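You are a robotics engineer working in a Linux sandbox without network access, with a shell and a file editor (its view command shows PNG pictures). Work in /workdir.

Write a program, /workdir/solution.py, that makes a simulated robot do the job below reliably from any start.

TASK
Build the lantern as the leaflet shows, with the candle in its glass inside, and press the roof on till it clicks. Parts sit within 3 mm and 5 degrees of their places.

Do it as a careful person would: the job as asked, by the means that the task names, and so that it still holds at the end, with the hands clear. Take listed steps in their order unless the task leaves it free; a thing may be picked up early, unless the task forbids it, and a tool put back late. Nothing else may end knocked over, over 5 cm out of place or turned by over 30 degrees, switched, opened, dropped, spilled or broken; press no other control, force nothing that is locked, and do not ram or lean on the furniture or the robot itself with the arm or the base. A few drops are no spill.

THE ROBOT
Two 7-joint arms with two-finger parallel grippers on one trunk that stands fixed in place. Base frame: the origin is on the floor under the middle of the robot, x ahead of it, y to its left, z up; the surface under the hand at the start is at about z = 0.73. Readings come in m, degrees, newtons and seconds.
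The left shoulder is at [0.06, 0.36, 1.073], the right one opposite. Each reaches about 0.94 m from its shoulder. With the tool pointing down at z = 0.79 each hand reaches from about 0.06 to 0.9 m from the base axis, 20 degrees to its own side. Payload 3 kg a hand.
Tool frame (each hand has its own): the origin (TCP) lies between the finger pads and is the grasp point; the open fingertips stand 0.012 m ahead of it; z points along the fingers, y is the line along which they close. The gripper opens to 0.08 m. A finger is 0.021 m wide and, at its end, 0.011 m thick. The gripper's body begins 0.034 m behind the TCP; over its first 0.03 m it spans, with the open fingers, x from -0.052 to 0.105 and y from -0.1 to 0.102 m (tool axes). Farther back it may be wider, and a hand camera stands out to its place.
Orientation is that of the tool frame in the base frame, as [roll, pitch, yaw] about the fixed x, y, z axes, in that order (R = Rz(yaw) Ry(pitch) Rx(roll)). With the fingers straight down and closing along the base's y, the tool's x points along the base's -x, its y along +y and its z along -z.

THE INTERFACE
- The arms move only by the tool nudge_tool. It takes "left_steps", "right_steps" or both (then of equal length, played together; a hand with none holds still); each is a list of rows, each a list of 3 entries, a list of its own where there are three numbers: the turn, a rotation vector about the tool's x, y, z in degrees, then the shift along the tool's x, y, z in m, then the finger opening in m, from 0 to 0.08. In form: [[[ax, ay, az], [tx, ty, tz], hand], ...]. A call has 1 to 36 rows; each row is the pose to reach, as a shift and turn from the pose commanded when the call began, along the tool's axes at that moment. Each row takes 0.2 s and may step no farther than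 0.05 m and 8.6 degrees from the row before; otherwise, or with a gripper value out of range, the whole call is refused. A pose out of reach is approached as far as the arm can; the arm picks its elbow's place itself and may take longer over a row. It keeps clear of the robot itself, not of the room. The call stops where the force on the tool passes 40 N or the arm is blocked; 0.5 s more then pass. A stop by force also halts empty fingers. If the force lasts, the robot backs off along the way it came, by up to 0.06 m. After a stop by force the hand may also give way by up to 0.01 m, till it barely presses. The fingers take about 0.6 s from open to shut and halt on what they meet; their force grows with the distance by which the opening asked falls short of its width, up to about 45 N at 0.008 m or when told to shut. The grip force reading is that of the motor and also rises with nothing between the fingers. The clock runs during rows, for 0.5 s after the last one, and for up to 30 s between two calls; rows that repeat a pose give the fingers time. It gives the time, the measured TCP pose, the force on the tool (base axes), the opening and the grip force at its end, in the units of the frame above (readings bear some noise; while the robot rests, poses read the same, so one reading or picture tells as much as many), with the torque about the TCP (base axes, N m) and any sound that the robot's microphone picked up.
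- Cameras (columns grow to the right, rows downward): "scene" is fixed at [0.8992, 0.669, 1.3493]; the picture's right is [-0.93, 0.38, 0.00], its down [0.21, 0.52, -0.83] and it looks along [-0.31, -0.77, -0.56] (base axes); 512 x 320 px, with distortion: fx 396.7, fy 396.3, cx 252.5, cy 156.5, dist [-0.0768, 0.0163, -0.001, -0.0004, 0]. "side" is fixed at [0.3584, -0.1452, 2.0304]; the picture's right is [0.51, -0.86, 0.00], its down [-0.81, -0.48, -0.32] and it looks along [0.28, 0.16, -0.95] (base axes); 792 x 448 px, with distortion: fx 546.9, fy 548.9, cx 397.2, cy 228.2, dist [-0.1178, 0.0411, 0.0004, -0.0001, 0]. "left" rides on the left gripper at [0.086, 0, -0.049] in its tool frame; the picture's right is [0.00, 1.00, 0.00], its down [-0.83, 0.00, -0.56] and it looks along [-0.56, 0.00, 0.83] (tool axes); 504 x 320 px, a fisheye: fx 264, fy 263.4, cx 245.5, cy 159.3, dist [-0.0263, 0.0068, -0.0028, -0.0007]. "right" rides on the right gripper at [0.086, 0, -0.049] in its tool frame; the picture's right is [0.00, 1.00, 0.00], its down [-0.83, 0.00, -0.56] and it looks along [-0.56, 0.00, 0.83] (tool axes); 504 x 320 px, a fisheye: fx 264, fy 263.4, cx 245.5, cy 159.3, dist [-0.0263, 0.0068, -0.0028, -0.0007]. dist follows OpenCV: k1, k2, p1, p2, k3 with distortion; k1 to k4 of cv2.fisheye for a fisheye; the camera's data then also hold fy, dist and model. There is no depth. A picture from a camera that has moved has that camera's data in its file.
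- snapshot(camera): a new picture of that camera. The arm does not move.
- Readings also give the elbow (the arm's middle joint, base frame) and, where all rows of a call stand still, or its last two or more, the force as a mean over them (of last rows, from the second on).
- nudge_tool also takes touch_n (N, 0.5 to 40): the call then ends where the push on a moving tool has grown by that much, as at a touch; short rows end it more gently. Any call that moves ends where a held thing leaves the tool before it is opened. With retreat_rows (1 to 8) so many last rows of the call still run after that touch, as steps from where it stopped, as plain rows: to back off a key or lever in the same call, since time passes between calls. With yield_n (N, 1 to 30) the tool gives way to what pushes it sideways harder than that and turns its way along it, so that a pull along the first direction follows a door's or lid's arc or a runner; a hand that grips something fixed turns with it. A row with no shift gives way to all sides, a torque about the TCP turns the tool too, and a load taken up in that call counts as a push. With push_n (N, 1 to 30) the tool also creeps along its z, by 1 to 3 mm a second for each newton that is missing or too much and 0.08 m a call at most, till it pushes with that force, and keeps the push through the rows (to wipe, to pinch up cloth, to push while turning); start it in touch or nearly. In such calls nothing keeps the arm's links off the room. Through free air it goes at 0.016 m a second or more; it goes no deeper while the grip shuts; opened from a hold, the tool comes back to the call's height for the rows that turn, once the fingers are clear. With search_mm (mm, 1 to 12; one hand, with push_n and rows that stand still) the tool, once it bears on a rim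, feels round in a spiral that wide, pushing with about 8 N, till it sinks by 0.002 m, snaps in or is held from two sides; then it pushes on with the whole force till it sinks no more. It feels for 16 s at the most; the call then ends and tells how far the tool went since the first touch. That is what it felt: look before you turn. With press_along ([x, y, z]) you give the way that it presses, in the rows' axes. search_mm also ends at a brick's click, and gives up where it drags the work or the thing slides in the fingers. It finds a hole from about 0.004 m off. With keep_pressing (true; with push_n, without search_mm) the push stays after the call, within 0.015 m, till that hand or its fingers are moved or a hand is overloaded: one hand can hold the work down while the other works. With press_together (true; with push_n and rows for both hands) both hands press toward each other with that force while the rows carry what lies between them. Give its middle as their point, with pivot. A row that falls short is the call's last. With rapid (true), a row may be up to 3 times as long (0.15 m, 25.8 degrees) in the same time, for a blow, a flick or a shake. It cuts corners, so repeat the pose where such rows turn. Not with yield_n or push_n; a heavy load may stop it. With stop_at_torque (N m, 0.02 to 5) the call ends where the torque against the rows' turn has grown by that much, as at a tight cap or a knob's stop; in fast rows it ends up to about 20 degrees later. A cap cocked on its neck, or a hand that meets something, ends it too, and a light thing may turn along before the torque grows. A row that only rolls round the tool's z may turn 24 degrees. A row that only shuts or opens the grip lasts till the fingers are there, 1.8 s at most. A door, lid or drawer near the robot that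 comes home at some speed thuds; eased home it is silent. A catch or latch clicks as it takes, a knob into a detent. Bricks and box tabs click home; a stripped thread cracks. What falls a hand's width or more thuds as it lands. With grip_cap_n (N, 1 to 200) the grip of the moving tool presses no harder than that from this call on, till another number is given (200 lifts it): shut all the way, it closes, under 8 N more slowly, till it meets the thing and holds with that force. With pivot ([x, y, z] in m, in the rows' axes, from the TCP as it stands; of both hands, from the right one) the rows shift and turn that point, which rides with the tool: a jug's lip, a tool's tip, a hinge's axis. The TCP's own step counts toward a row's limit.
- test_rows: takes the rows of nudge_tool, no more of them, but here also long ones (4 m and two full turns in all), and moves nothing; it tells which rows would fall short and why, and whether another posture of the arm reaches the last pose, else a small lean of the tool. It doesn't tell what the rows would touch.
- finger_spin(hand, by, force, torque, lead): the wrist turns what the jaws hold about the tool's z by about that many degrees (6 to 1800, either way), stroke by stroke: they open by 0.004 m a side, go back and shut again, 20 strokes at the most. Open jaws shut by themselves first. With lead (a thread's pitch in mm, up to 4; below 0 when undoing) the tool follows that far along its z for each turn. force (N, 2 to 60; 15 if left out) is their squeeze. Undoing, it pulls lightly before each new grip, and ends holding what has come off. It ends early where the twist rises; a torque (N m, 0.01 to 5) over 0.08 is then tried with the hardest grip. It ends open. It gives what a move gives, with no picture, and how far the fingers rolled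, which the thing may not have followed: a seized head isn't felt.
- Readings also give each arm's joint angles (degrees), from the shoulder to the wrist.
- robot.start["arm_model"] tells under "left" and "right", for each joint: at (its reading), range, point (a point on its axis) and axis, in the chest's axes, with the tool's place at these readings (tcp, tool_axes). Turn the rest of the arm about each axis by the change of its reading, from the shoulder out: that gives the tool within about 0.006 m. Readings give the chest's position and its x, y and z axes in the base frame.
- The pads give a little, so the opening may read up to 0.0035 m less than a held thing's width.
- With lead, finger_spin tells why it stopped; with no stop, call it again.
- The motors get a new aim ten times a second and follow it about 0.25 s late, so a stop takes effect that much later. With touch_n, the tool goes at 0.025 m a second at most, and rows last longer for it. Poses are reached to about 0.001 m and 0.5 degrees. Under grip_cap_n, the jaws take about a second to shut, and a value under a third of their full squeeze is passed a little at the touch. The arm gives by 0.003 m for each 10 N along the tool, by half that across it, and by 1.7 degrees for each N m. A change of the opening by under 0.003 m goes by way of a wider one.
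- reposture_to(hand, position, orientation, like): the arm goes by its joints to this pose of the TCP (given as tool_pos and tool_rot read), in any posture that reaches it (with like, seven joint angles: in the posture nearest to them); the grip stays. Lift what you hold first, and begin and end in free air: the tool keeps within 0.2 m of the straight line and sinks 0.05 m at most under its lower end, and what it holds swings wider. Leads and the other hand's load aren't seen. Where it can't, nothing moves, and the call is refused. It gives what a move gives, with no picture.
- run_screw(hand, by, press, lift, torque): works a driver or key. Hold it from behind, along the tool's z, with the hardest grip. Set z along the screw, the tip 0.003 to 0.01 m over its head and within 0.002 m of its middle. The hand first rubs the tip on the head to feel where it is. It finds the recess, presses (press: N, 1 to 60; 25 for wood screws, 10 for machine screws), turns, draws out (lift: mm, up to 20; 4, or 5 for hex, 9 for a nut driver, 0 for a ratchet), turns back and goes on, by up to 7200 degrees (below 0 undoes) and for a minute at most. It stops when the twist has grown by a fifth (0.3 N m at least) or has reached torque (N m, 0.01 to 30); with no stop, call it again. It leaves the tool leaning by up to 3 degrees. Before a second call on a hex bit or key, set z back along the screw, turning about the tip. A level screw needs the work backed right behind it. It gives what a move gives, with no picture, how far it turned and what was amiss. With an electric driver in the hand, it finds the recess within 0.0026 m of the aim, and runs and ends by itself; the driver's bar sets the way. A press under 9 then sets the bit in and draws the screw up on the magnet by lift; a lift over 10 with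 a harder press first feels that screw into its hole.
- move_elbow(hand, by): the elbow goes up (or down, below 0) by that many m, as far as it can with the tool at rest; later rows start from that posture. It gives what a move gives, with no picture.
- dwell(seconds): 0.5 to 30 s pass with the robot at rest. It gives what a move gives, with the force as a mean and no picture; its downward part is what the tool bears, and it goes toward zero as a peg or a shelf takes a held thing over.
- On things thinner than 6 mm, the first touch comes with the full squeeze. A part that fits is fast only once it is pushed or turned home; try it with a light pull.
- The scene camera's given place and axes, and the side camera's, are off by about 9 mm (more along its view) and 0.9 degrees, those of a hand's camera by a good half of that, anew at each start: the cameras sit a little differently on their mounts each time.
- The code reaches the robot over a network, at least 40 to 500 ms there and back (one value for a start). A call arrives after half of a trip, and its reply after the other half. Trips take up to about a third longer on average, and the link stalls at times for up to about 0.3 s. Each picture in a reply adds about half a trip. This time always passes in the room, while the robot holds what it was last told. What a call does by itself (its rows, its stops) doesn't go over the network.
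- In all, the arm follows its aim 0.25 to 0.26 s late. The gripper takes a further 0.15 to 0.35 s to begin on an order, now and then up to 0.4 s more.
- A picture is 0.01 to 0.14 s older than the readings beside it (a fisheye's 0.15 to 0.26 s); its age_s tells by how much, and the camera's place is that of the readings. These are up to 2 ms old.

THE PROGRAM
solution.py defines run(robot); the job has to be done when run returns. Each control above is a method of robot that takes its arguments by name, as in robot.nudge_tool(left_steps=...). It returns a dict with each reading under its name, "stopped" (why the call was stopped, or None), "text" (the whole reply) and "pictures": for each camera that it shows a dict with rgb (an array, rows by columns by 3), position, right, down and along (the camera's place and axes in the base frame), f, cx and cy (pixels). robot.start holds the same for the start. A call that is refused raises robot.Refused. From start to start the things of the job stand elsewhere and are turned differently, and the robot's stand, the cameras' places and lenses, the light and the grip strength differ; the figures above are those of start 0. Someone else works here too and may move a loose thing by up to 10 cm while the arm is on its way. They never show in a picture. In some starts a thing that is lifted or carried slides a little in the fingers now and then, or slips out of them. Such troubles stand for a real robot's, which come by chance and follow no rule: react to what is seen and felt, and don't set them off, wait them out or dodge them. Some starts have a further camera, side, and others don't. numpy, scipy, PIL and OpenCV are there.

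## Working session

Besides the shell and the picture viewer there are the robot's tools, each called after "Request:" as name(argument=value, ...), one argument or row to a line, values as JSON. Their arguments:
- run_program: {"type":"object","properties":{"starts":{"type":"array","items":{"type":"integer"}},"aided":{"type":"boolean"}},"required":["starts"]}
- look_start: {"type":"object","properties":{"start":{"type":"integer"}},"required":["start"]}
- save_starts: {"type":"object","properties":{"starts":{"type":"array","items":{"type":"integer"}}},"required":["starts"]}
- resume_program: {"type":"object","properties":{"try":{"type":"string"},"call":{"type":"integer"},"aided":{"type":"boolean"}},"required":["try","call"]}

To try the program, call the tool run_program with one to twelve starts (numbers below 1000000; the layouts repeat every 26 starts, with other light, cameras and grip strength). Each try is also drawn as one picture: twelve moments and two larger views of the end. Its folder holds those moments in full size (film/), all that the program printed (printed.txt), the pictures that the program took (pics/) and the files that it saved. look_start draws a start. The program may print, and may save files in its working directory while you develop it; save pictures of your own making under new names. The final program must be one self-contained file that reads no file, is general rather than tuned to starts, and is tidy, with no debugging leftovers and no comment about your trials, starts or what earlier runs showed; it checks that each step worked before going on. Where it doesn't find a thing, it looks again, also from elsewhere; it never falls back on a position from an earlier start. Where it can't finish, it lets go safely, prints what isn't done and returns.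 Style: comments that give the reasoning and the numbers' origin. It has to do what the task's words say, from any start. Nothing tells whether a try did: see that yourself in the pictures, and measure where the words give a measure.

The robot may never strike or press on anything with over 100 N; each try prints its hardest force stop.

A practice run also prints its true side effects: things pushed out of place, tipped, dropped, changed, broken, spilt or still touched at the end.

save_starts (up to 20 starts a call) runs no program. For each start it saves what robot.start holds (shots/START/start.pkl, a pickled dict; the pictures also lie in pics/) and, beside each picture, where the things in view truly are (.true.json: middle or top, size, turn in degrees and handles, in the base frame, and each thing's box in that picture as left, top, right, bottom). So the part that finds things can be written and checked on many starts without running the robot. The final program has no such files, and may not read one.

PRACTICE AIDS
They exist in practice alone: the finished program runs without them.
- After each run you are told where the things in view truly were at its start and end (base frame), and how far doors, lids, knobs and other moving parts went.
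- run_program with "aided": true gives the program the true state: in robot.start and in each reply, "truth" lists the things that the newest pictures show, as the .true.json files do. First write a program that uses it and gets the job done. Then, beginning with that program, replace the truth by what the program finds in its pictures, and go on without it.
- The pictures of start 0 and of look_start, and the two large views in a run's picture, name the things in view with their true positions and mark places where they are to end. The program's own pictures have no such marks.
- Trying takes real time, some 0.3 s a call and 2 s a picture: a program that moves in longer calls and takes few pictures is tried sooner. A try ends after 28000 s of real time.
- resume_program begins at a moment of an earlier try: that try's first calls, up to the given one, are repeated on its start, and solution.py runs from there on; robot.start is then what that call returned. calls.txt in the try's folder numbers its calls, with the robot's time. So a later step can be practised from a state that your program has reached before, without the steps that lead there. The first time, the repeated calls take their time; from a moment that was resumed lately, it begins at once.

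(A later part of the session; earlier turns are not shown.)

Request:
run_program(
  starts=[0,3,4,5,7,10,12,13,14,15,17,21],
  aided=true,
)

```text
start 0: the program ran to its end; ended at 401 s after 278 calls; force stops 0; side effects: none; picture: runs/009_start0/film.png
truly, at the start (base frame, m): amber votive glass middle [0.796, 0.071, 0.759], turned -148.0 degrees; striped votive candle middle [0.611, -0.236, 0.77], turned 78.0 degrees; lantern pane middle [0.715, 0.267, 0.783], turned 0.0 degrees; lantern pane middle [0.715, 0.167, 0.783], turned 0.0 degrees; lantern pane middle [0.715, 0.217, 0.783], turned 0.0 degrees; lantern pane middle [0.715, 0.117, 0.783], turned 0.0 degrees; lantern roof middle [0.827, -0.123, 0.77], turned -173.0 degrees; lantern frame middle [0.68, -0.02, 0.79], turned -90.0 degrees; lantern board middle [0.735, -0.02, 0.743], turned -90.0 degrees
truly, at the end (base frame, m): amber votive glass middle [0.679, -0.02, 0.771], turned -139.0 degrees; lantern pane middle [0.718, -0.021, 0.795], turned -90.0 degrees; lantern pane middle [0.68, -0.06, 0.795], turned 0.0 degrees; lantern pane middle [0.642, -0.02, 0.795], turned -90.0 degrees; lantern pane middle [0.681, 0.019, 0.795], turned 0.0 degrees; lantern roof middle [0.68, -0.02, 0.865], turned 180.0 degrees
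[0.  0.  0.2] w 0.0399 0.1  
    r 363.4 [ 826.7 -122.8  795.1] F [0.5 0.  0.4] w 0.0399 0.0  
    r 364.6 [ 827.6 -127.1  797. ] F [-0.4  0.1 -0.6] w 0.0399 0.2  
    r 365.6 [ 827.8 -123.7  795.8] F [ 0.7 -0.4 -0.2] w 0.0399 0.1  
    r 366.8 [ 826.9 -123.   794.6] F [0.8 0.4 0.4] w 0.0399 0.0  
    r 368.6 [ 826.9 -123.   794.7] F [-0.2  0.6 -0.8] w 0.02 45.5  
  shot 69 roof gripped right 
    r 370.4 [ 826.8 -124.1  814.3] F [ 0.5 -0.5 -0.6] w 0.02 44.5  roof[827,-124,789]y-173t0
    r 371.5 [ 827.9 -124.2  844.6] F [-0.4 -0.1 -0.9] w 0.02 45.2  roof[828,-124,820]y-173t0
    r 373.2 [ 828.4 -122.5  921.4] F [-0.8  0.1 -1.6] w 0.02 45.5  roof[829,-122,897]y-173t0
  shot 70 roof lifted right 
    r 374.8 [756.  -72.5 921.3] F [ 0.5  0.5 -1. ] w 0.02 45.6  roof[756,-72,896]y-173t0
    r 376.1 [681.  -22.9 919.6] F [ 0.3  0.2 -1.2] w 0.02 45.3  roof[681,-23,895]y180t0
    r 377.1 [682.1 -23.3 909.8] F [-0.7  0.1 -0.8] w 0.02 44.7  roof[682,-23,885]y180t0
    r 378.2 [681.  -20.7 910.5] F [-0.5 -0.8 -1.8] w 0.02 45.1  roof[681,-21,886]y-180t0
    r 379.4 [680.2 -20.4 911.3] F [ 0.2  0.2 -1.1] w 0.02 45.0  roof[680,-20,887]y-180t1
    r 380.4 [679.1 -19.9 909.7] F [ 0.1 -0.3 -1.5] w 0.02 45.2  roof[679,-20,885]y-180t0
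    r 381.6 [680.1 -20.1 910.3] F [ 0.1 -0.5 -1.6] w 0.02 45.1  roof[680,-20,886]y-180t0
    r 382.9 [680.1 -20.1 910.4] F [ 0.4 -0.5 -2.7] w 0.02 45.3  
  shot 71 roof above right 
    l 385.8 [ 537.2  176.  1007.2] F [0.7 0.3 1.4] w 0.0 34.6 ['left hand out of reach, approached as far as the arm can: row 7 (row 7: the arm would meet the other arm; short by 0.019 m and 3.0 degrees)'] roof[680,-21,886]y-180t0
  shot 72 roof observed left roof[680,-20,885]y-180t0
    r 388.3 [680.1 -20.1 889.9] F [-2.5 -0.6 -2.3] w 0.02 45.5 ['heard: snap', "stopped in row 7 (right hand): the force on the tool changed by as much as was asked; the commanded pose now lies on the row's line, as far along as the tool got"] pane[680,-60,796]y0t0 pane[642,-21,796]y-90t0 pane[681,19,796]y0t0 roof[680,-20,865]y180t0
    r 389.8 [680.1 -20.  890. ] F [-1.5 -1.8 -1.1] w 0.02 44.8  
  shot 73 roof down right 
  shot 74 roof down left 
    r 392.1 [680.4 -19.  890.9] F [ 0.5 -0.6 -0.9] w 0.032 0.2  pane[642,-20,795]y-90t0
    r 393.8 [680.7 -19.1 950. ] F [ 0.2 -0.3 -0.5] w 0.032 0.1  
  shot 75 roof after right 
  shot 76 roof after left 
    l 397.4 [ 500.7  421.8 1001.1] F [-0.1  0.7  0.6] w 0.0 34.2  
    r 401.1 [ 497.7 -422.1  999.6] F [-0.3 -0.2  0. ] w 0.032 0.1

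start 3: the program ran to its end; ended at 452 s after 342 calls; force stops 0; side effects: none; picture: runs/009_start3/film.png
truly, at the start (base frame, m): amber votive glass middle [0.592, -0.158, 0.759], turned -54.0 degrees; striped votive candle middle [0.794, -0.093, 0.77], turned 70.0 degrees; lantern pane middle [0.715, 0.267, 0.783], turned 0.0 degrees; lantern pane middle [0.715, 0.167, 0.783], turned 0.0 degrees; lantern pane middle [0.715, 0.217, 0.783], turned 0.0 degrees; lantern pane middle [0.715, 0.117, 0.783], turned 0.0 degrees; lantern roof middle [0.728, -0.258, 0.77], turned -112.0 degrees; lantern frame middle [0.68, -0.02, 0.79], turned -90.0 degrees; lantern board middle [0.735, -0.02, 0.743], turned -90.0 degrees
truly, at the end (base frame, m): amber votive glass middle [0.68, -0.02, 0.771], turned -66.0 degrees; striped votive candle middle [0.68, -0.02, 0.787], turned 65.0 degrees; lantern pane middle [0.719, -0.02, 0.795], turned -90.0 degrees; lantern pane middle [0.681, -0.059, 0.795], turned 0.0 degrees; lantern pane middle [0.641, -0.021, 0.795], turned -90.0 degrees; lantern pane middle [0.681, 0.019, 0.795], turned 0.0 degrees; lantern roof middle [0.68, -0.02, 0.865], turned -91.0 degrees
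 -0.1  0.2] w 0.0403 0.1  
    r 413.5 [ 728.3 -257.6  794.9] F [-0.7 -0.5  0.9] w 0.0403 0.1  
    r 414.5 [ 728.6 -256.8  796. ] F [-0.9 -1.2  0.1] w 0.0403 0.0  
    r 415.6 [ 728.1 -257.4  794.5] F [ 0.1 -1.3  0. ] w 0.0403 0.1  
    r 416.6 [ 728.3 -257.7  795.7] F [ 0.2 -0.3  0. ] w 0.0403 0.0  
    r 417.6 [ 727.8 -257.9  795.5] F [0.7 0.2 0. ] w 0.0403 0.1  
    r 419.5 [ 727.8 -257.9  795.4] F [ 0.8 -0.6 -0.1] w 0.02 31.8  
  shot 73 roof gripped right 
    r 421.1 [ 727.3 -258.3  814.6] F [ 0.7  0.1 -0.4] w 0.02 32.6  roof[728,-258,789]y-111t0
    r 422.1 [ 728.7 -258.2  846.4] F [ 0.3 -0.5 -1.1] w 0.02 31.9  roof[729,-258,821]y-111t0
    r 423.8 [ 727.4 -258.3  920.9] F [-0.2  0.3 -1.6] w 0.02 31.7  roof[727,-258,896]y-111t0
  shot 74 roof lifted right 
    r 425.2 [ 704.9 -139.9  920.6] F [ 0.1 -1.6 -1.1] w 0.02 32.0  roof[705,-140,895]y-111t0
    r 426.5 [679.6 -17.2 920.8] F [ 0.4 -0.4 -0.9] w 0.02 31.8  roof[680,-17,895]y-91t0
    r 427.5 [679.3 -17.2 910.7] F [ 0.2 -0.3 -2.1] w 0.02 32.3  roof[679,-17,885]y-91t0
    r 428.5 [680.4 -20.8 909.7] F [-0.9 -0.9 -1.7] w 0.02 32.1  roof[681,-21,884]y-91t0
    r 429.6 [680.3 -20.7 909.8] F [-0.6  0.5 -1.6] w 0.02 31.7  
    r 430.6 [680.6 -19.7 910.5] F [-0.7 -0.4 -0.2] w 0.02 31.9  roof[681,-20,885]y-91t1
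    r 431.6 [680.2 -19.5 908.7] F [ 0.  -0.4 -0.4] w 0.02 31.7  roof[680,-20,883]y-91t0
    r 432.7 [680.4 -19.7 911.1] F [ 0.4 -0.8 -0.8] w 0.02 32.5  roof[681,-20,886]y-91t0
    r 433.9 [680.4 -19.7 911. ] F [-0.9  0.4 -1. ] w 0.02 32.0  
  shot 75 roof above right 
    l 436.8 [ 548.   141.9 1008.8] F [0.  0.1 0.5] w 0.0001 23.6 ['left hand out of reach, approached as far as the arm can: row 8 (row 8: the arm would meet the other arm; short by 0.029 m and 5.0 degrees)'] 
  shot 76 roof observed left 
    r 439.5 [680.3 -20.2 890.3] F [-1.4 -0.8  0.1] w 0.02 32.1 ['heard: snap', "stopped in row 7 (right hand): the force on the tool changed by as much as was asked; the commanded pose now lies on the row's line, as far along as the tool got"] roof[680,-20,865]y-91t0
    r 440.9 [680.3 -20.2 890.3] F [-1.  -2.  -0.7] w 0.02 31.9  
  shot 77 roof down right 
  shot 78 roof down left 
    r 442.9 [680.4 -19.9 890.5] F [0.3 0.7 0.3] w 0.0322 0.0  
    r 444.6 [681.  -20.5 951.5] F [-0.4  0.  -0.4] w 0.0322 0.1  
  shot 79 roof after right 
  shot 80 roof after left 
    l 448.1 [500.5 421.  999.4] F [ 0.9 -0.1 -0.3] w 0.0001 22.9  
    r 451.7 [ 497.8 -418.   999.4] F [-0.5  0.3 -0.2] w 0.0322 0.1

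start 4: the program ran to its end; ended at 458 s after 288 calls; force stops 0; side effects: none; picture: runs/009_start4/film.png
truly, at the start (base frame, m): amber votive glass middle [0.721, -0.271, 0.759], turned -109.0 degrees; striped votive candle middle [0.647, -0.31, 0.77], turned -146.0 degrees; lantern pane middle [0.765, 0.217, 0.783], turned 0.0 degrees; lantern pane middle [0.765, 0.117, 0.783], turned 0.0 degrees; lantern pane middle [0.765, 0.167, 0.783], turned 0.0 degrees; lantern pane middle [0.765, 0.067, 0.783], turned 0.0 degrees; lantern roof middle [0.854, -0.294, 0.77], turned 149.0 degrees; lantern frame middle [0.73, -0.07, 0.79], turned -90.0 degrees; lantern board middle [0.785, -0.07, 0.743], turned -90.0 degrees
truly, at the end (base frame, m): amber votive glass middle [0.729, -0.069, 0.771], turned -110.0 degrees; striped votive candle middle [0.729, -0.069, 0.787], turned -146.0 degrees; lantern pane middle [0.768, -0.069, 0.795], turned -90.0 degrees; lantern pane middle [0.729, -0.108, 0.795], turned 0.0 degrees; lantern pane middle [0.69, -0.069, 0.795], turned -90.0 degrees; lantern pane middle [0.728, -0.031, 0.795], turned 0.0 degrees; lantern roof middle [0.729, -0.069, 0.865], turned 180.0 degrees
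853.8 -212.7  815.2] F [ 0.8 -0.2 -0.2] w 0.04 0.1  
    r 417.6 [ 853.6 -213.1  795. ] F [ 0.3 -0.3  0.7] w 0.04 0.0  
    r 418.9 [ 853.3 -214.1  793.1] F [-0.5 -0.1  0.2] w 0.04 0.1  
    r 420.1 [ 853.5 -213.1  794. ] F [-0.9  0.2 -0.9] w 0.04 0.1  
    r 421.3 [ 853.6 -213.1  795.5] F [ 0.2 -0.8 -0.2] w 0.04 0.1  
    r 423.4 [ 853.6 -213.2  794.2] F [-0.3 -0.2  0.2] w 0.0203 22.7  
  shot 70 roof gripped right 
    r 425.5 [ 854.6 -213.9  815.2] F [-0.3  0.  -1.4] w 0.0203 23.6  roof[855,-214,791]y148t0
    r 426.7 [ 853.4 -212.9  844.6] F [ 0.3 -0.3  0. ] w 0.0203 23.4  roof[853,-213,820]y148t0
    r 428.6 [ 853.6 -214.4  917.4] F [ 0.3 -0.2 -0.8] w 0.0203 23.1  roof[853,-214,893]y148t0
  shot 71 roof lifted right 
    r 430.6 [ 791.6 -141.7  918.2] F [-0.6 -0.4 -1.7] w 0.0203 23.1  roof[792,-142,894]y148t0
    r 432.6 [727.8 -68.7 918.2] F [ 0.3  0.7 -1.8] w 0.0203 22.8  roof[728,-69,894]y180t0
    r 433.9 [728.  -69.4 908.2] F [-0.8  0.7 -1.1] w 0.0203 23.3  roof[728,-69,884]y180t0
    r 435.1 [729.  -68.9 909.2] F [ 0.6 -1.1 -1. ] w 0.0203 23.4  roof[729,-69,885]y180t0
    r 436.5 [729.1 -68.9 909.3] F [ 0.1  0.8 -1. ] w 0.0203 23.2  
  shot 72 roof above right 
    l 440.3 [ 584.3  103.1 1007.3] F [ 0.2 -0.8 -0.1] w 0.0 16.2 ['left hand out of reach, approached as far as the arm can: row 9 (row 9: the arm would meet the other arm; short by 0.005 m and 1.0 degrees)'] 
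  shot 73 roof observed left 
    r 443.3 [729.1 -69.3 889.3] F [ 2.7 -0.1 -0.8] w 0.0203 22.9 ['heard: snap', "stopped in row 7 (right hand): the force on the tool changed by as much as was asked; the commanded pose now lies on the row's line, as far along as the tool got"] pane[768,-69,796]y-90t0 pane[690,-69,796]y-90t0 pane[729,-31,796]y0t0 roof[729,-69,865]y180t0
    r 444.9 [727.9 -69.6 889.8] F [ 3.3  0.5 -2.3] w 0.0203 23.4  glass[729,-69,771]y-110t1 candle[728,-69,787]y-146t1 pane[768,-69,796]y-90t1 pane[728,-108,796]y0t1 pane[690,-69,796]y-90t1 pane[728,-31,796]y0t1 roof[728,-69,866]y180t1 frame[729,-69,790]y-90t1
  shot 74 roof down right 
  shot 75 roof down left 
    r 447.6 [728.  -69.7 889.8] F [-0.1  0.5  0.1] w 0.0323 0.0  glass[729,-69,771]y-110t0 pane[768,-69,795]y-90t0 pane[690,-69,795]y-90t0 pane[728,-31,795]y0t0
    r 449.4 [727.6 -69.2 950.4] F [ 0.1 -0.1 -0.7] w 0.0323 0.0  
  shot 76 roof after right 
  shot 77 roof after left 
    l 453.9 [500.2 419.2 998.1] F [ 0.  -0.1  0.3] w 0.0 16.9  
    r 457.8 [ 496.6 -422.1 1000.8] F [ 0.5 -1.  -0.4] w 0.0323 0.1

start 5: the program ran to its end; ended at 428 s after 253 calls; force stops 0; side effects: none; picture: runs/009_start5/film.png
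truly, at the start (base frame, m): amber votive glass middle [0.637, -0.32, 0.759], turned 177.0 degrees; striped votive candle middle [0.845, -0.25, 0.77], turned -1.0 degrees; lantern pane middle [0.715, 0.267, 0.783], turned 0.0 degrees; lantern pane middle [0.715, 0.167, 0.783], turned 0.0 degrees; lantern pane middle [0.715, 0.217, 0.783], turned 0.0 degrees; lantern pane middle [0.715, 0.117, 0.783], turned 0.0 degrees; lantern roof middle [0.823, 0.003, 0.77], turned 96.0 degrees; lantern frame middle [0.68, -0.02, 0.79], turned -90.0 degrees; lantern board middle [0.735, -0.02, 0.743], turned -90.0 degrees; lantern leaflet middle [1.032, -0.034, 0.863], turned -90.0 degrees
truly, at the end (base frame, m): amber votive glass middle [0.68, -0.02, 0.771], turned 175.0 degrees; striped votive candle middle [0.68, -0.02, 0.787], turned 0.0 degrees; lantern pane middle [0.719, -0.021, 0.795], turned -90.0 degrees; lantern pane middle [0.679, -0.06, 0.795], turned 0.0 degrees; lantern pane middle [0.641, -0.021, 0.795], turned -90.0 degrees; lantern pane middle [0.68, 0.019, 0.795], turned 0.0 degrees; lantern roof middle [0.68, -0.02, 0.866], turned -91.0 degrees
4  19.1 829.6] F [-0.5  0.1  0.1] w 0.0141 0.0  pane[680,19,795]y0t0
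    l 364.7 [680.1  18.8 899.7] F [ 0.   1.  -0.1] w 0.0141 0.0  
  shot 66 pane after left 
  shot 67 pane after right 
===== roof
plan right -164.0 20.0 10.0
    l 370.3 [499.7 419.5 999. ] F [ 0.   0.3 -0.3] w 0.0141 0.2  
    r 376.9 [822.6   1.6 839.6] F [ 0.5  0.4 -0.8] w 0.0399 0.1  
  shot 68 roof hover right 
    r 378.7 [822.3   1.3 814.5] F [-0.4 -0.3 -1. ] w 0.0399 0.1  
    r 380.0 [823.5   2.8 814.7] F [-0.5  1.1 -0.8] w 0.0399 0.1  
    r 381.3 [823.3   3.3 814.8] F [0.6 0.2 0.2] w 0.0399 0.1  
    r 383.2 [823.2   3.3 795.2] F [ 0.2 -0.9 -0.3] w 0.0399 0.0  
    r 384.5 [823.5   2.  794.6] F [-0.2  0.2  0. ] w 0.0399 0.0  
    r 385.7 [822.6   2.9 794.3] F [0.  0.  0.5] w 0.0399 0.0  
    r 387.0 [822.9   2.8 795.6] F [0.9 0.  0.5] w 0.0399 0.1  
    r 389.1 [822.8   2.8 795.3] F [ 0.2  0.8 -0.8] w 0.0198 29.9  
  shot 69 roof gripped right 
    r 391.5 [822.5   3.2 814.5] F [ 0.2 -0.3 -0.4] w 0.0198 30.1  roof[823,3,789]y96t0
    r 392.8 [822.7   2.9 844.9] F [ 0.5 -0.1 -0.7] w 0.0198 30.1  roof[823,3,819]y96t0
    r 394.7 [822.7   1.8 919. ] F [ 1.4 -0.7 -1.9] w 0.0199 30.3  roof[823,2,891]y93t0
  shot 70 roof lifted right 
    r 396.6 [750.5  -8.5 919.6] F [ 0.2  0.2 -0.5] w 0.0196 29.8  roof[751,-8,892]y93t0
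    r 402.4 [680.  -20.3 919.5] F [ 0.1 -0.1 -1. ] w 0.0196 29.7  roof[680,-20,892]y-93t0
    r 403.7 [680.  -20.7 909.2] F [-1.  -0.5 -0.8] w 0.0196 30.5  roof[680,-21,882]y-93t0
    r 405.0 [680.  -20.4 910.1] F [-0.1  0.  -1.3] w 0.0196 29.5  
    r 406.5 [680.  -20.4 910.1] F [ 0.3 -0.5 -0.8] w 0.0196 30.2  
  shot 71 roof above right 
    l 410.7 [ 550.1  111.1 1009.9] F [ 0.3  0.2 -0.9] w 0.0 22.0  roof[680,-20,882]y-93t0
  shot 72 roof observed left 
    r 413.3 [680.2 -19.8 899. ] F [ 1.3  0.8 -0.2] w 0.0196 29.5 ["stopped in row 6 (right hand): the force on the tool changed by as much as was asked; the commanded pose now lies on the row's line, as far along as the tool got"] roof[680,-20,871]y-93t0
    r 415.0 [680.2 -19.9 898.9] F [ 0.3  1.  -1.3] w 0.0196 30.0  
  shot 73 roof down right 
  shot 74 roof down left 
    r 418.1 [680.2 -19.9 899. ] F [ 0.  -0.7  0.4] w 0.0313 0.1  roof[680,-20,866]y-91t0
    r 419.9 [680.9 -20.4 950.1] F [-0.5  0.   0. ] w 0.0313 0.1  
  shot 75 roof after right 
  shot 76 roof after left 
    l 424.3 [ 501.9  420.6 1001. ] F [ 1.  -0.4 -0.2] w 0.0 22.5  
    r 428.2 [ 499.8 -420.5  999.8] F [-0.4  0.  -1.5] w 0.0313 0.1

start 7: the program ran to its end; ended at 417 s after 277 calls; force stops 0; side effects: none; picture: runs/009_start7/film.png
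truly, at the start (base frame, m): amber votive glass middle [0.651, -0.226, 0.759], turned 146.0 degrees; striped votive candle middle [0.778, -0.196, 0.77], turned 135.0 degrees; lantern pane middle [0.715, 0.317, 0.783], turned 0.0 degrees; lantern pane middle [0.715, 0.217, 0.783], turned 0.0 degrees; lantern pane middle [0.715, 0.267, 0.783], turned 0.0 degrees; lantern pane middle [0.715, 0.167, 0.783], turned 0.0 degrees; lantern roof middle [0.837, 0.002, 0.77], turned -9.0 degrees; lantern frame middle [0.68, 0.03, 0.79], turned -90.0 degrees; lantern board middle [0.735, 0.03, 0.743], turned -90.0 degrees
truly, at the end (base frame, m): amber votive glass middle [0.671, 0.031, 0.771], turned 144.0 degrees; lantern pane middle [0.711, 0.033, 0.795], turned -88.0 degrees; lantern pane middle [0.674, -0.008, 0.795], turned 2.0 degrees; lantern pane middle [0.633, 0.029, 0.795], turned -88.0 degrees; lantern pane middle [0.67, 0.07, 0.795], turned 2.0 degrees; lantern roof middle [0.672, 0.031, 0.865], turned 2.0 degrees
.1  
    l 374.9 [837.9   0.9 795.1] F [0.7 0.9 0.5] w 0.0396 0.1  
    l 376.1 [837.    1.2 795.3] F [-0.1  0.1  0.3] w 0.0396 0.1  
    l 377.2 [837.2   2.5 794.6] F [ 0.2 -0.4  0. ] w 0.0396 0.0  
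    l 378.4 [836.7   2.1 795. ] F [ 0.6 -0.3  0.4] w 0.0396 0.1  
    l 379.6 [836.6   2.  794.7] F [0.2 0.3 0.1] w 0.0396 0.0  
    l 381.6 [837.4   1.3 794.9] F [0.6 0.5 0.2] w 0.0199 41.3  roof[837,2,770]y-10t0
  shot 69 roof gripped left 
    l 383.5 [836.7   1.7 814.7] F [ 0.2 -0.7 -0.7] w 0.0199 40.6  roof[836,2,790]y-10t0
    l 384.6 [838.1   1.  845.2] F [-0.1  0.7 -0.9] w 0.0199 40.9  roof[837,1,820]y-9t0
    l 386.4 [837.8   3.  919.8] F [-0.5 -0.2 -2.2] w 0.0199 40.9  roof[837,3,895]y-9t0
  shot 70 roof lifted left 
    l 387.9 [759.8  17.1 918.2] F [ 0.6  0.3 -1.2] w 0.0199 40.8  roof[759,18,893]y-9t0
    l 389.3 [681.1  29.  918.9] F [-0.1 -1.  -0.2] w 0.0199 41.0  roof[680,29,894]y0t0
    l 390.5 [681.5  29.1 910. ] F [ 1.1 -0.3 -0.8] w 0.0199 41.1  roof[681,29,885]y0t0
    l 391.6 [679.9  29.9 909.1] F [-0.2  0.3 -2.2] w 0.0199 40.9  roof[679,30,884]y0t0
    l 393.0 [679.9  29.8 909.1] F [-0.9  0.6 -1.2] w 0.0199 41.0  
  shot 71 roof above left 
    r 396.8 [ 539.5  -99.8 1009. ] F [-0.4  0.  -0.4] w 0.0002 32.4  
  shot 72 roof observed right 
FRAME MOVED
    l 398.4 [673.9  29.6 908.8] F [ 0.2 -0.1 -0.9] w 0.0199 40.9  roof[673,30,884]y2t0
    l 399.6 [672.5  29.4 909.5] F [ 0.   0.5 -1.2] w 0.0199 41.2  roof[672,30,885]y2t0
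    l 400.7 [671.8  31.3 910.4] F [-0.5 -0.3 -1.2] w 0.0199 41.2  roof[671,32,885]y2t0
    l 403.1 [672.8  30.7 890. ] F [-0.2 -0.8 -2.1] w 0.0198 41.3 ['heard: snap', "stopped in row 7 (left hand): the force on the tool changed by as much as was asked; the commanded pose now lies on the row's line, as far along as the tool got"] pane[710,33,795]y-88t0 roof[672,31,865]y2t0
    l 404.6 [672.7  31.1 890.1] F [ 2.9 -0.7 -2.2] w 0.0198 41.4  glass[671,31,771]y144t0 candle[671,31,787]y145t0 pane[710,33,796]y-88t0 pane[674,-8,796]y2t0 pane[633,29,796]y-88t0 pane[670,70,796]y2t0
  shot 73 roof down left 
  shot 74 roof down right pane[632,29,796]y-88t0
    l 407.3 [672.6  31.1 890.1] F [-0.9 -0.1 -0.6] w 0.032 0.1  pane[711,33,795]y-88t0 pane[674,-8,795]y2t0 pane[633,29,795]y-88t0
    l 409.1 [672.5  31.9 951.7] F [0.8 0.  0.7] w 0.032 0.1  
  shot 75 roof after left 
  shot 76 roof after right 
    l 413.7 [499.1 415.5 996.4] F [ 0.4 -0.4 -0.4] w 0.032 0.1  
    r 417.1 [ 496.9 -420.2 1000.7] F [ 0.1 -0.3  0. ] w 0.0002 32.0

start 10: the program ran to its end; ended at 427 s after 304 calls; force stops 0; side effects: none; picture: runs/009_start10/film.png
truly, at the start (base frame, m): amber votive glass middle [0.769, -0.098, 0.759], turned 176.0 degrees; striped votive candle middle [0.617, -0.246, 0.77], turned 70.0 degrees; lantern pane middle [0.715, 0.267, 0.783], turned 0.0 degrees; lantern pane middle [0.715, 0.167, 0.783], turned 0.0 degrees; lantern pane middle [0.715, 0.217, 0.783], turned 0.0 degrees; lantern pane middle [0.715, 0.117, 0.783], turned 0.0 degrees; lantern roof middle [0.826, -0.261, 0.77], turned -125.0 degrees; lantern frame middle [0.68, -0.02, 0.79], turned -90.0 degrees; lantern board middle [0.735, -0.02, 0.743], turned -90.0 degrees
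truly, at the end (base frame, m): amber votive glass middle [0.68, -0.019, 0.771], turned 36.0 degrees; lantern pane middle [0.718, -0.019, 0.795], turned -90.0 degrees; lantern pane middle [0.68, -0.058, 0.795], turned 0.0 degrees; lantern pane middle [0.64, -0.019, 0.795], turned -90.0 degrees; lantern pane middle [0.679, 0.02, 0.795], turned 0.0 degrees; lantern roof middle [0.68, -0.019, 0.865], turned -90.0 degrees
-1.  -0.3 -0.7] w 0.0402 0.1  
    r 385.5 [ 825.9 -260.9  814.8] F [ 0.2  0.4 -0.1] w 0.0402 0.0  
    r 387.2 [ 825.7 -261.3  794.6] F [-0.7  0.  -0.5] w 0.0402 0.0  
    r 388.4 [ 825.8 -260.2  796.6] F [-0.4 -0.1 -0.3] w 0.0402 0.1  
    r 389.4 [ 825.8 -260.4  794.9] F [ 0.  -0.4  0. ] w 0.0402 0.1  
    r 390.5 [ 826.5 -261.4  795. ] F [ 0.2 -0.1 -0.1] w 0.0402 0.0  
    r 391.6 [ 825.7 -260.4  794.9] F [1.  0.3 0.9] w 0.0402 0.1  
    r 392.6 [ 826.4 -260.4  795. ] F [ 0.5 -0.9  0. ] w 0.0402 0.0  
    r 393.7 [ 825.4 -261.6  794.9] F [ 0.9 -0.3  0.7] w 0.0402 0.1  
    r 395.6 [ 825.5 -261.2  794.9] F [ 0.7  0.3 -0.1] w 0.0204 32.9  
  shot 73 roof gripped right 
    r 397.3 [ 825.5 -261.2  814.5] F [-0.2  1.1 -1.6] w 0.0204 32.7  roof[826,-261,790]y-125t0
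    r 398.4 [ 824.7 -261.6  845.3] F [-0.1 -0.3 -1.6] w 0.0204 33.7  roof[825,-262,820]y-125t0
    r 400.0 [ 825.6 -262.1  920.6] F [-0.1 -0.4 -1.2] w 0.0204 33.0  roof[826,-262,896]y-125t0
  shot 74 roof lifted right 
    r 402.0 [ 752.6 -139.9  920.6] F [ 0.5  0.9 -0.8] w 0.0204 32.7  roof[753,-140,896]y-125t0
    r 403.8 [681.7 -17.2 921.2] F [-0.4  0.4 -1.7] w 0.0204 32.9  roof[682,-17,896]y-90t0
    r 404.8 [681.4 -18.1 911.1] F [-0.7 -0.5 -1.6] w 0.0204 32.8  roof[682,-18,886]y-90t0
    r 405.9 [680.1 -17.7 910. ] F [-0.2  0.2 -1.6] w 0.0204 32.7  roof[680,-17,885]y-90t0
    r 407.1 [680.  -19.3 910. ] F [-0.6  0.3 -1.7] w 0.0204 32.8  roof[680,-19,885]y-90t0
    r 408.4 [679.9 -19.2 910.1] F [ 0.5  0.9 -1.5] w 0.0204 32.9  
  shot 75 roof above right 
    l 411.3 [ 544.3  147.  1009.8] F [ 0.4 -1.1  1.1] w 0.0002 25.9 ['left hand out of reach, approached as far as the arm can: row 8 (row 8: the arm would meet the other arm; short by 0.035 m and 6.0 degrees)'] 
  shot 76 roof observed left 
    r 414.0 [679.7 -19.4 889.9] F [ 0.8 -1.4 -2.2] w 0.0204 32.8 ['heard: snap', "stopped in row 7 (right hand): the force on the tool changed by as much as was asked; the commanded pose now lies on the row's line, as far along as the tool got"] roof[680,-19,865]y-90t0
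    r 415.5 [679.7 -19.4 889.9] F [-1.1 -1.5 -4.5] w 0.0204 33.1  
  shot 77 roof down right 
  shot 78 roof down left 
    r 417.5 [679.9 -19.1 890.4] F [-0.6  0.5 -0.7] w 0.0322 0.0  
    r 419.2 [682.2 -19.7 951.6] F [ 1.5 -0.7  0.5] w 0.0322 0.0  
  shot 79 roof after right 
  shot 80 roof after left 
    l 422.9 [ 500.   419.2 1001.1] F [ 0.3 -0.6  0.1] w 0.0002 25.7  
    r 426.6 [ 497.9 -418.9  999. ] F [0.3 1.  0.6] w 0.0322 0.2

start 12: the program ran to its end; ended at 415 s after 274 calls; force stops 0; side effects: none; picture: runs/009_start12/film.png
truly, at the start (base frame, m): amber votive glass middle [0.695, -0.131, 0.759], turned 139.0 degrees; striped votive candle middle [0.801, -0.089, 0.77], turned -134.0 degrees; lantern pane middle [0.715, 0.267, 0.783], turned 0.0 degrees; lantern pane middle [0.715, 0.167, 0.783], turned 0.0 degrees; lantern pane middle [0.715, 0.217, 0.783], turned 0.0 degrees; lantern pane middle [0.715, 0.117, 0.783], turned 0.0 degrees; lantern roof middle [0.803, -0.266, 0.77], turned -110.0 degrees; lantern frame middle [0.68, -0.02, 0.79], turned -90.0 degrees; lantern board middle [0.735, -0.02, 0.743], turned -90.0 degrees
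truly, at the end (base frame, m): amber votive glass middle [0.68, -0.02, 0.771], turned 50.0 degrees; striped votive candle middle [0.68, -0.02, 0.787], turned -146.0 degrees; lantern pane middle [0.72, -0.021, 0.795], turned -90.0 degrees; lantern pane middle [0.681, -0.06, 0.795], turned 0.0 degrees; lantern pane middle [0.642, -0.021, 0.795], turned -90.0 degrees; lantern pane middle [0.681, 0.018, 0.795], turned 0.0 degrees; lantern roof middle [0.68, -0.02, 0.865], turned -91.0 degrees
.4  815.7] F [-0.2 -0.9 -0.5] w 0.04 0.0  
    r 374.4 [ 803.2 -265.5  814.7] F [-0.2  0.1 -0.6] w 0.04 0.0  
    r 375.6 [ 802.6 -266.6  814.7] F [-0.5  0.1 -0.8] w 0.04 0.0  
    r 377.3 [ 803.1 -265.2  795.1] F [-0.3 -0.2  0.2] w 0.04 0.1  
    r 378.5 [ 801.7 -267.3  795.1] F [-0.5  0.1 -0.2] w 0.04 0.1  
    r 379.6 [ 802.1 -266.3  795. ] F [ 0.  -0.3 -0.2] w 0.04 0.1  
    r 380.8 [ 803.2 -266.1  795. ] F [ 0.3 -0.5 -0.5] w 0.04 0.1  
    r 383.0 [ 803.2 -266.   795. ] F [-0.2  0.3 -0.1] w 0.0199 40.8  
  shot 69 roof gripped right 
    r 384.9 [ 803.1 -266.2  815. ] F [-0.5  0.  -2.1] w 0.0199 40.8  roof[803,-266,790]y-110t0
    r 386.1 [ 801.9 -265.9  844.9] F [-0.5  0.  -1.4] w 0.0199 41.7  roof[802,-266,820]y-110t0
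    r 387.9 [ 802.8 -266.1  918.6] F [ 0.1 -0.9 -0.4] w 0.0199 41.1  roof[802,-266,894]y-110t0
  shot 70 roof lifted right 
    r 389.8 [ 741.6 -142.7  920.4] F [-0.9  0.3 -0.7] w 0.0199 40.9  roof[741,-143,895]y-110t0
    r 391.6 [679.7 -20.3 920.3] F [ 0.2 -0.3 -1.5] w 0.0199 40.8  roof[679,-20,895]y-91t0
    r 392.7 [679.3 -19.6 910.1] F [ 0.1 -0.3 -1.2] w 0.0199 41.1  roof[679,-20,885]y-91t0
    r 393.9 [680.1 -20.2 909.6] F [ 0.2  0.  -2.4] w 0.0199 41.3  roof[680,-20,885]y-91t0
    r 395.2 [680.1 -20.1 909.6] F [-0.3  0.2 -1. ] w 0.0199 41.1  
  shot 71 roof above right 
    l 398.4 [ 545.2  144.1 1008.9] F [-0.2 -0.4  0.6] w 0.0001 31.1 ['left hand out of reach, approached as far as the arm can: row 8 (row 8: the arm would meet the other arm; short by 0.035 m and 6.0 degrees)'] roof[680,-21,885]y-91t0
  shot 72 roof observed left 
    r 401.5 [680.5 -20.4 890.2] F [ 1.8  2.6 -1.2] w 0.0199 40.5 ['heard: snap', "stopped in row 7 (right hand): the force on the tool changed by as much as was asked; the commanded pose now lies on the row's line, as far along as the tool got"] glass[681,-20,771]y50t0 pane[720,-21,796]y-90t0 pane[681,-60,796]y0t0 pane[642,-21,796]y-90t0 pane[681,18,796]y0t0 roof[680,-20,865]y-91t0
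    r 403.0 [680.5 -20.4 890.2] F [ 1.6  2.2 -1.5] w 0.0199 40.9  
  shot 73 roof down right 
  shot 74 roof down left 
    r 405.4 [680.2 -21.4 891.2] F [-0.1 -0.4  0.3] w 0.0321 0.0  pane[720,-21,795]y-90t0 pane[681,-60,795]y0t0 pane[642,-21,795]y-90t0 pane[681,18,795]y0t0
    r 407.1 [680.3 -21.1 950.9] F [-0.8 -0.3  0.2] w 0.0321 0.2  
  shot 75 roof after right 
  shot 76 roof after left 
    l 411.2 [499.5 419.9 999.7] F [-0.2  0.7 -0.1] w 0.0001 31.0  
    r 414.9 [ 497.3 -421.2 1000.7] F [0.5 0.2 0. ] w 0.0321 0.0

start 13: the program ran to its end; ended at 407 s after 271 calls; force stops 0; side effects: none; picture: runs/009_start13/film.png
truly, at the start (base frame, m): amber votive glass middle [0.634, -0.218, 0.759], turned 18.0 degrees; striped votive candle middle [0.592, -0.028, 0.77], turned -121.0 degrees; lantern pane middle [0.715, 0.317, 0.783], turned 0.0 degrees; lantern pane middle [0.715, 0.217, 0.783], turned 0.0 degrees; lantern pane middle [0.715, 0.267, 0.783], turned 0.0 degrees; lantern pane middle [0.715, 0.167, 0.783], turned 0.0 degrees; lantern roof middle [0.778, -0.254, 0.77], turned -91.0 degrees; lantern frame middle [0.68, 0.03, 0.79], turned -90.0 degrees; lantern board middle [0.735, 0.03, 0.743], turned -90.0 degrees
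truly, at the end (base frame, m): amber votive glass middle [0.68, 0.029, 0.771], turned 21.0 degrees; striped votive candle middle [0.681, 0.029, 0.787], turned -134.0 degrees; lantern pane middle [0.719, 0.03, 0.795], turned -89.0 degrees; lantern pane middle [0.681, -0.009, 0.795], turned 1.0 degrees; lantern pane middle [0.641, 0.029, 0.795], turned -90.0 degrees; lantern pane middle [0.68, 0.068, 0.795], turned 1.0 degrees; lantern roof middle [0.68, 0.029, 0.865], turned -90.0 degrees
shot 66 pane after left 
  shot 67 pane after right 
===== roof
plan right -1.0 0.0 1.0
    l 361.3 [ 501.7  419.2 1001.1] F [-0.6  0.6  0.3] w 0.0141 0.1  
    r 365.2 [ 777.  -255.3  839.9] F [0.4 0.1 0.2] w 0.0404 0.0  
  shot 68 roof hover right 
    r 366.7 [ 777.2 -255.1  815.3] F [ 0.3 -0.2  0.2] w 0.0404 0.1  
    r 367.8 [ 777.8 -254.   815.4] F [0.1 0.5 1.1] w 0.0404 0.1  
    r 369.6 [ 777.7 -253.8  795.6] F [ 0.  -0.1  0.2] w 0.0404 0.1  
    r 370.7 [ 777.8 -253.7  795.8] F [ 0.1 -0.5 -0.8] w 0.0404 0.0  
    r 371.9 [ 777.4 -255.3  794.8] F [-0.9  0.   0. ] w 0.0404 0.0  
    r 373.0 [ 778.1 -253.9  794.7] F [-0.2 -0.1  0.3] w 0.0404 0.0  
    r 374.9 [ 778.  -254.   794.5] F [ 1.  -0.3  0.3] w 0.0202 40.5  
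  shot 69 roof gripped right 
    r 376.8 [ 778.1 -254.   814.5] F [-0.2 -0.7 -1.1] w 0.0202 41.0  roof[778,-254,790]y-91t0
    r 378.0 [ 777.8 -254.4  844.9] F [-0.4  0.  -1.1] w 0.0202 40.6  roof[778,-254,820]y-91t0
    r 379.7 [ 778.4 -253.2  920.4] F [ 0.1 -0.2 -1.9] w 0.0202 41.2  roof[778,-253,896]y-91t0
  shot 70 roof lifted right 
    r 381.9 [ 728.1 -111.8  919.7] F [ 0.9  0.3 -1.4] w 0.0202 40.9  roof[728,-112,895]y-92t0
    r 383.5 [678.6  28.8 918.8] F [-0.2  0.1 -0.7] w 0.0202 40.8  roof[679,29,894]y-90t0
    r 384.7 [678.6  29.  909.6] F [ 0.   0.3 -1.3] w 0.0202 40.9  roof[679,29,885]y-90t0
    r 385.8 [680.2  28.7 909.7] F [-0.6  0.3 -0.9] w 0.0202 40.8  roof[680,29,885]y-90t0
    r 387.2 [680.3  28.7 909.8] F [ 0.8 -0.4 -1.1] w 0.0202 41.7  
  shot 71 roof above right 
    l 390.7 [ 545.4  190.7 1009.7] F [-0.4  1.4 -0.1] w 0.0 31.0 ['left hand out of reach, approached as far as the arm can: row 8 (row 8: the arm would meet the other arm; short by 0.031 m and 6.0 degrees)'] roof[680,28,885]y-90t0
  shot 72 roof observed left 
    r 393.3 [679.6  29.1 889.5] F [-0.1 -0.5 -1.8] w 0.0202 40.9 ['heard: snap', "stopped in row 7 (right hand): the force on the tool changed by as much as was asked; the commanded pose now lies on the row's line, as far along as the tool got"] roof[680,29,865]y-90t0
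    r 394.9 [679.6  29.2 889.5] F [ 0.  -0.2 -2.8] w 0.0202 40.9  
  shot 73 roof down right 
  shot 74 roof down left 
    r 397.4 [679.8  29.1 890.4] F [ 0.8  0.4 -0.2] w 0.0321 0.1  
    r 399.1 [680.1  28.6 951.1] F [ 0.2  0.2 -0.8] w 0.0321 0.0  
  shot 75 roof after right 
  shot 76 roof after left 
    l 402.8 [498.4 419.2 998.6] F [ 0.6 -0.4  0. ] w 0.0 30.9  
    r 406.8 [ 500.4 -421.9 1001.8] F [-0.4 -0.2  0.8] w 0.0321 0.1

start 14: the program ran to its end; ended at 368 s after 280 calls; force stops 0; side effects: none; picture: runs/009_start14/film.png
truly, at the start (base frame, m): amber votive glass middle [0.613, -0.382, 0.759], turned 53.0 degrees; striped votive candle middle [0.841, -0.229, 0.77], turned 109.0 degrees; lantern pane middle [0.715, 0.217, 0.783], turned 0.0 degrees; lantern pane middle [0.715, 0.117, 0.783], turned 0.0 degrees; lantern pane middle [0.715, 0.167, 0.783], turned 0.0 degrees; lantern pane middle [0.715, 0.067, 0.783], turned 0.0 degrees; lantern roof middle [0.802, -0.344, 0.77], turned -147.0 degrees; lantern frame middle [0.68, -0.07, 0.79], turned -90.0 degrees; lantern board middle [0.735, -0.07, 0.743], turned -90.0 degrees
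truly, at the end (base frame, m): amber votive glass middle [0.68, -0.07, 0.771], turned 55.0 degrees; lantern pane middle [0.719, -0.07, 0.795], turned -90.0 degrees; lantern pane middle [0.68, -0.108, 0.795], turned 0.0 degrees; lantern pane middle [0.642, -0.069, 0.795], turned -90.0 degrees; lantern pane middle [0.681, -0.03, 0.795], turned 0.0 degrees; lantern roof middle [0.68, -0.07, 0.865], turned -180.0 degrees
03 0.1  
    r 330.6 [ 819.8 -279.   794.8] F [ 0.6 -0.1  0.2] w 0.0403 0.2  
    r 331.6 [ 819.6 -276.4  794.8] F [0.5 0.3 0.4] w 0.0403 0.1  
    r 332.6 [ 820.9 -276.7  795.3] F [-0.5 -0.3  0.3] w 0.0403 0.0  
    r 333.6 [ 821.8 -275.5  795.5] F [-0.3 -0.1 -0.3] w 0.0403 0.0  
    r 334.6 [ 820.8 -276.5  794.5] F [0.2 0.2 0.4] w 0.0403 0.1  
    r 335.5 [ 820.7 -276.5  794.5] F [ 0.4 -0.4 -1. ] w 0.0403 0.1  
    r 337.5 [ 820.7 -276.5  794.4] F [-0.8 -0.2  0.1] w 0.0202 29.5  
  shot 70 roof gripped right 
    r 339.0 [ 820.8 -276.6  813.7] F [ 0.  -0.3  0. ] w 0.0202 29.3  roof[821,-276,789]y-146t0
    r 340.0 [ 823.1 -277.1  844.6] F [ 0.1  0.2 -0.4] w 0.0202 28.7  roof[823,-277,820]y-146t0
    r 341.6 [ 821.9 -276.8  919.6] F [ 1.6  0.2 -1.5] w 0.0202 29.1  roof[822,-277,895]y-146t0
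  shot 71 roof lifted right 
    r 343.2 [ 750.3 -175.5  919.1] F [-0.9  0.2 -0.5] w 0.0202 28.8  roof[750,-175,895]y-146t0
    r 344.9 [678.4 -71.2 919.4] F [-0.1 -1.  -1.7] w 0.0202 29.1  roof[679,-71,895]y-180t0
    r 345.9 [680.1 -71.9 909.3] F [-0.1  0.  -1.7] w 0.0202 29.5  roof[680,-72,885]y180t0
    r 346.9 [680.4 -71.  909.8] F [-0.5 -0.1 -0.5] w 0.0202 29.2  roof[680,-71,885]y180t0
    r 347.9 [679.2 -70.8 910.3] F [-0.5  0.3 -1.1] w 0.0202 28.8  roof[680,-71,886]y180t0
    r 348.9 [679.7 -69.8 909.6] F [-0.2  1.2 -1.1] w 0.0202 29.1  roof[680,-70,885]y-180t0
    r 350.1 [679.8 -69.9 909.6] F [-0.1  0.1 -1.8] w 0.0202 28.7  
  shot 72 roof above right 
    l 353.2 [ 543.9   99.7 1008.7] F [ 0.4  0.3 -0.6] w 0.0 21.4 ['left hand out of reach, approached as far as the arm can: row 10 (row 10: the arm would meet the other arm; short by 0.04 m and 6.0 degrees)'] roof[680,-70,886]y-180t0
  shot 73 roof observed left 
    r 355.9 [680.1 -69.9 889.5] F [-1.8 -0.5 -2.3] w 0.0202 28.9 ['heard: snap', "stopped in row 7 (right hand): the force on the tool changed by as much as was asked; the commanded pose now lies on the row's line, as far along as the tool got"] roof[680,-70,865]y-180t0
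    r 357.2 [680.2 -69.8 889.5] F [-1.8 -1.1 -1.9] w 0.0202 28.9  pane[642,-70,796]y-90t0
  shot 74 roof down right 
  shot 75 roof down left 
    r 359.3 [680.2 -69.2 890.1] F [-0.8 -0.4  0.7] w 0.0325 0.0  candle[679,-69,787]y105t0
    r 360.9 [680.3 -68.5 951.8] F [-0.8 -0.6 -0.3] w 0.0325 0.1  
  shot 76 roof after right 
  shot 77 roof after left 
    l 364.6 [ 498.4  421.3 1001.8] F [ 0.5 -0.3  0.9] w 0.0 21.0  
    r 368.0 [ 498.3 -422.3 1002. ] F [-1.   0.2 -0.5] w 0.0325 0.0

start 15: the program ran to its end; ended at 394 s after 288 calls; force stops 0; side effects: none; picture: runs/009_start15/film.png
truly, at the start (base frame, m): amber votive glass middle [0.681, -0.246, 0.759], turned -45.0 degrees; striped votive candle middle [0.649, -0.358, 0.77], turned -43.0 degrees; lantern pane middle [0.715, 0.217, 0.783], turned 0.0 degrees; lantern pane middle [0.715, 0.117, 0.783], turned 0.0 degrees; lantern pane middle [0.715, 0.167, 0.783], turned 0.0 degrees; lantern pane middle [0.715, 0.067, 0.783], turned 0.0 degrees; lantern roof middle [0.839, -0.311, 0.77], turned -92.0 degrees; lantern frame middle [0.68, -0.07, 0.79], turned -90.0 degrees; lantern board middle [0.735, -0.07, 0.743], turned -90.0 degrees
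truly, at the end (base frame, m): amber votive glass middle [0.68, -0.07, 0.771], turned -45.0 degrees; striped votive candle middle [0.68, -0.071, 0.787], turned -44.0 degrees; lantern pane middle [0.72, -0.07, 0.795], turned -90.0 degrees; lantern pane middle [0.68, -0.109, 0.795], turned 0.0 degrees; lantern pane middle [0.641, -0.071, 0.795], turned -90.0 degrees; lantern pane middle [0.681, -0.031, 0.795], turned 0.0 degrees; lantern roof middle [0.68, -0.07, 0.865], turned -90.0 degrees
 0.2  
    r 354.2 [ 836.3 -312.9  843.3] F [-0.5 -0.3 -0.3] w 0.0399 0.0  
  shot 68 roof hover right 
    r 355.4 [ 836.8 -313.   817.8] F [-0.4 -0.1  0.3] w 0.0399 0.2  
    r 356.5 [ 839.1 -311.1  815.4] F [0.1 0.7 0.3] w 0.0399 0.1  
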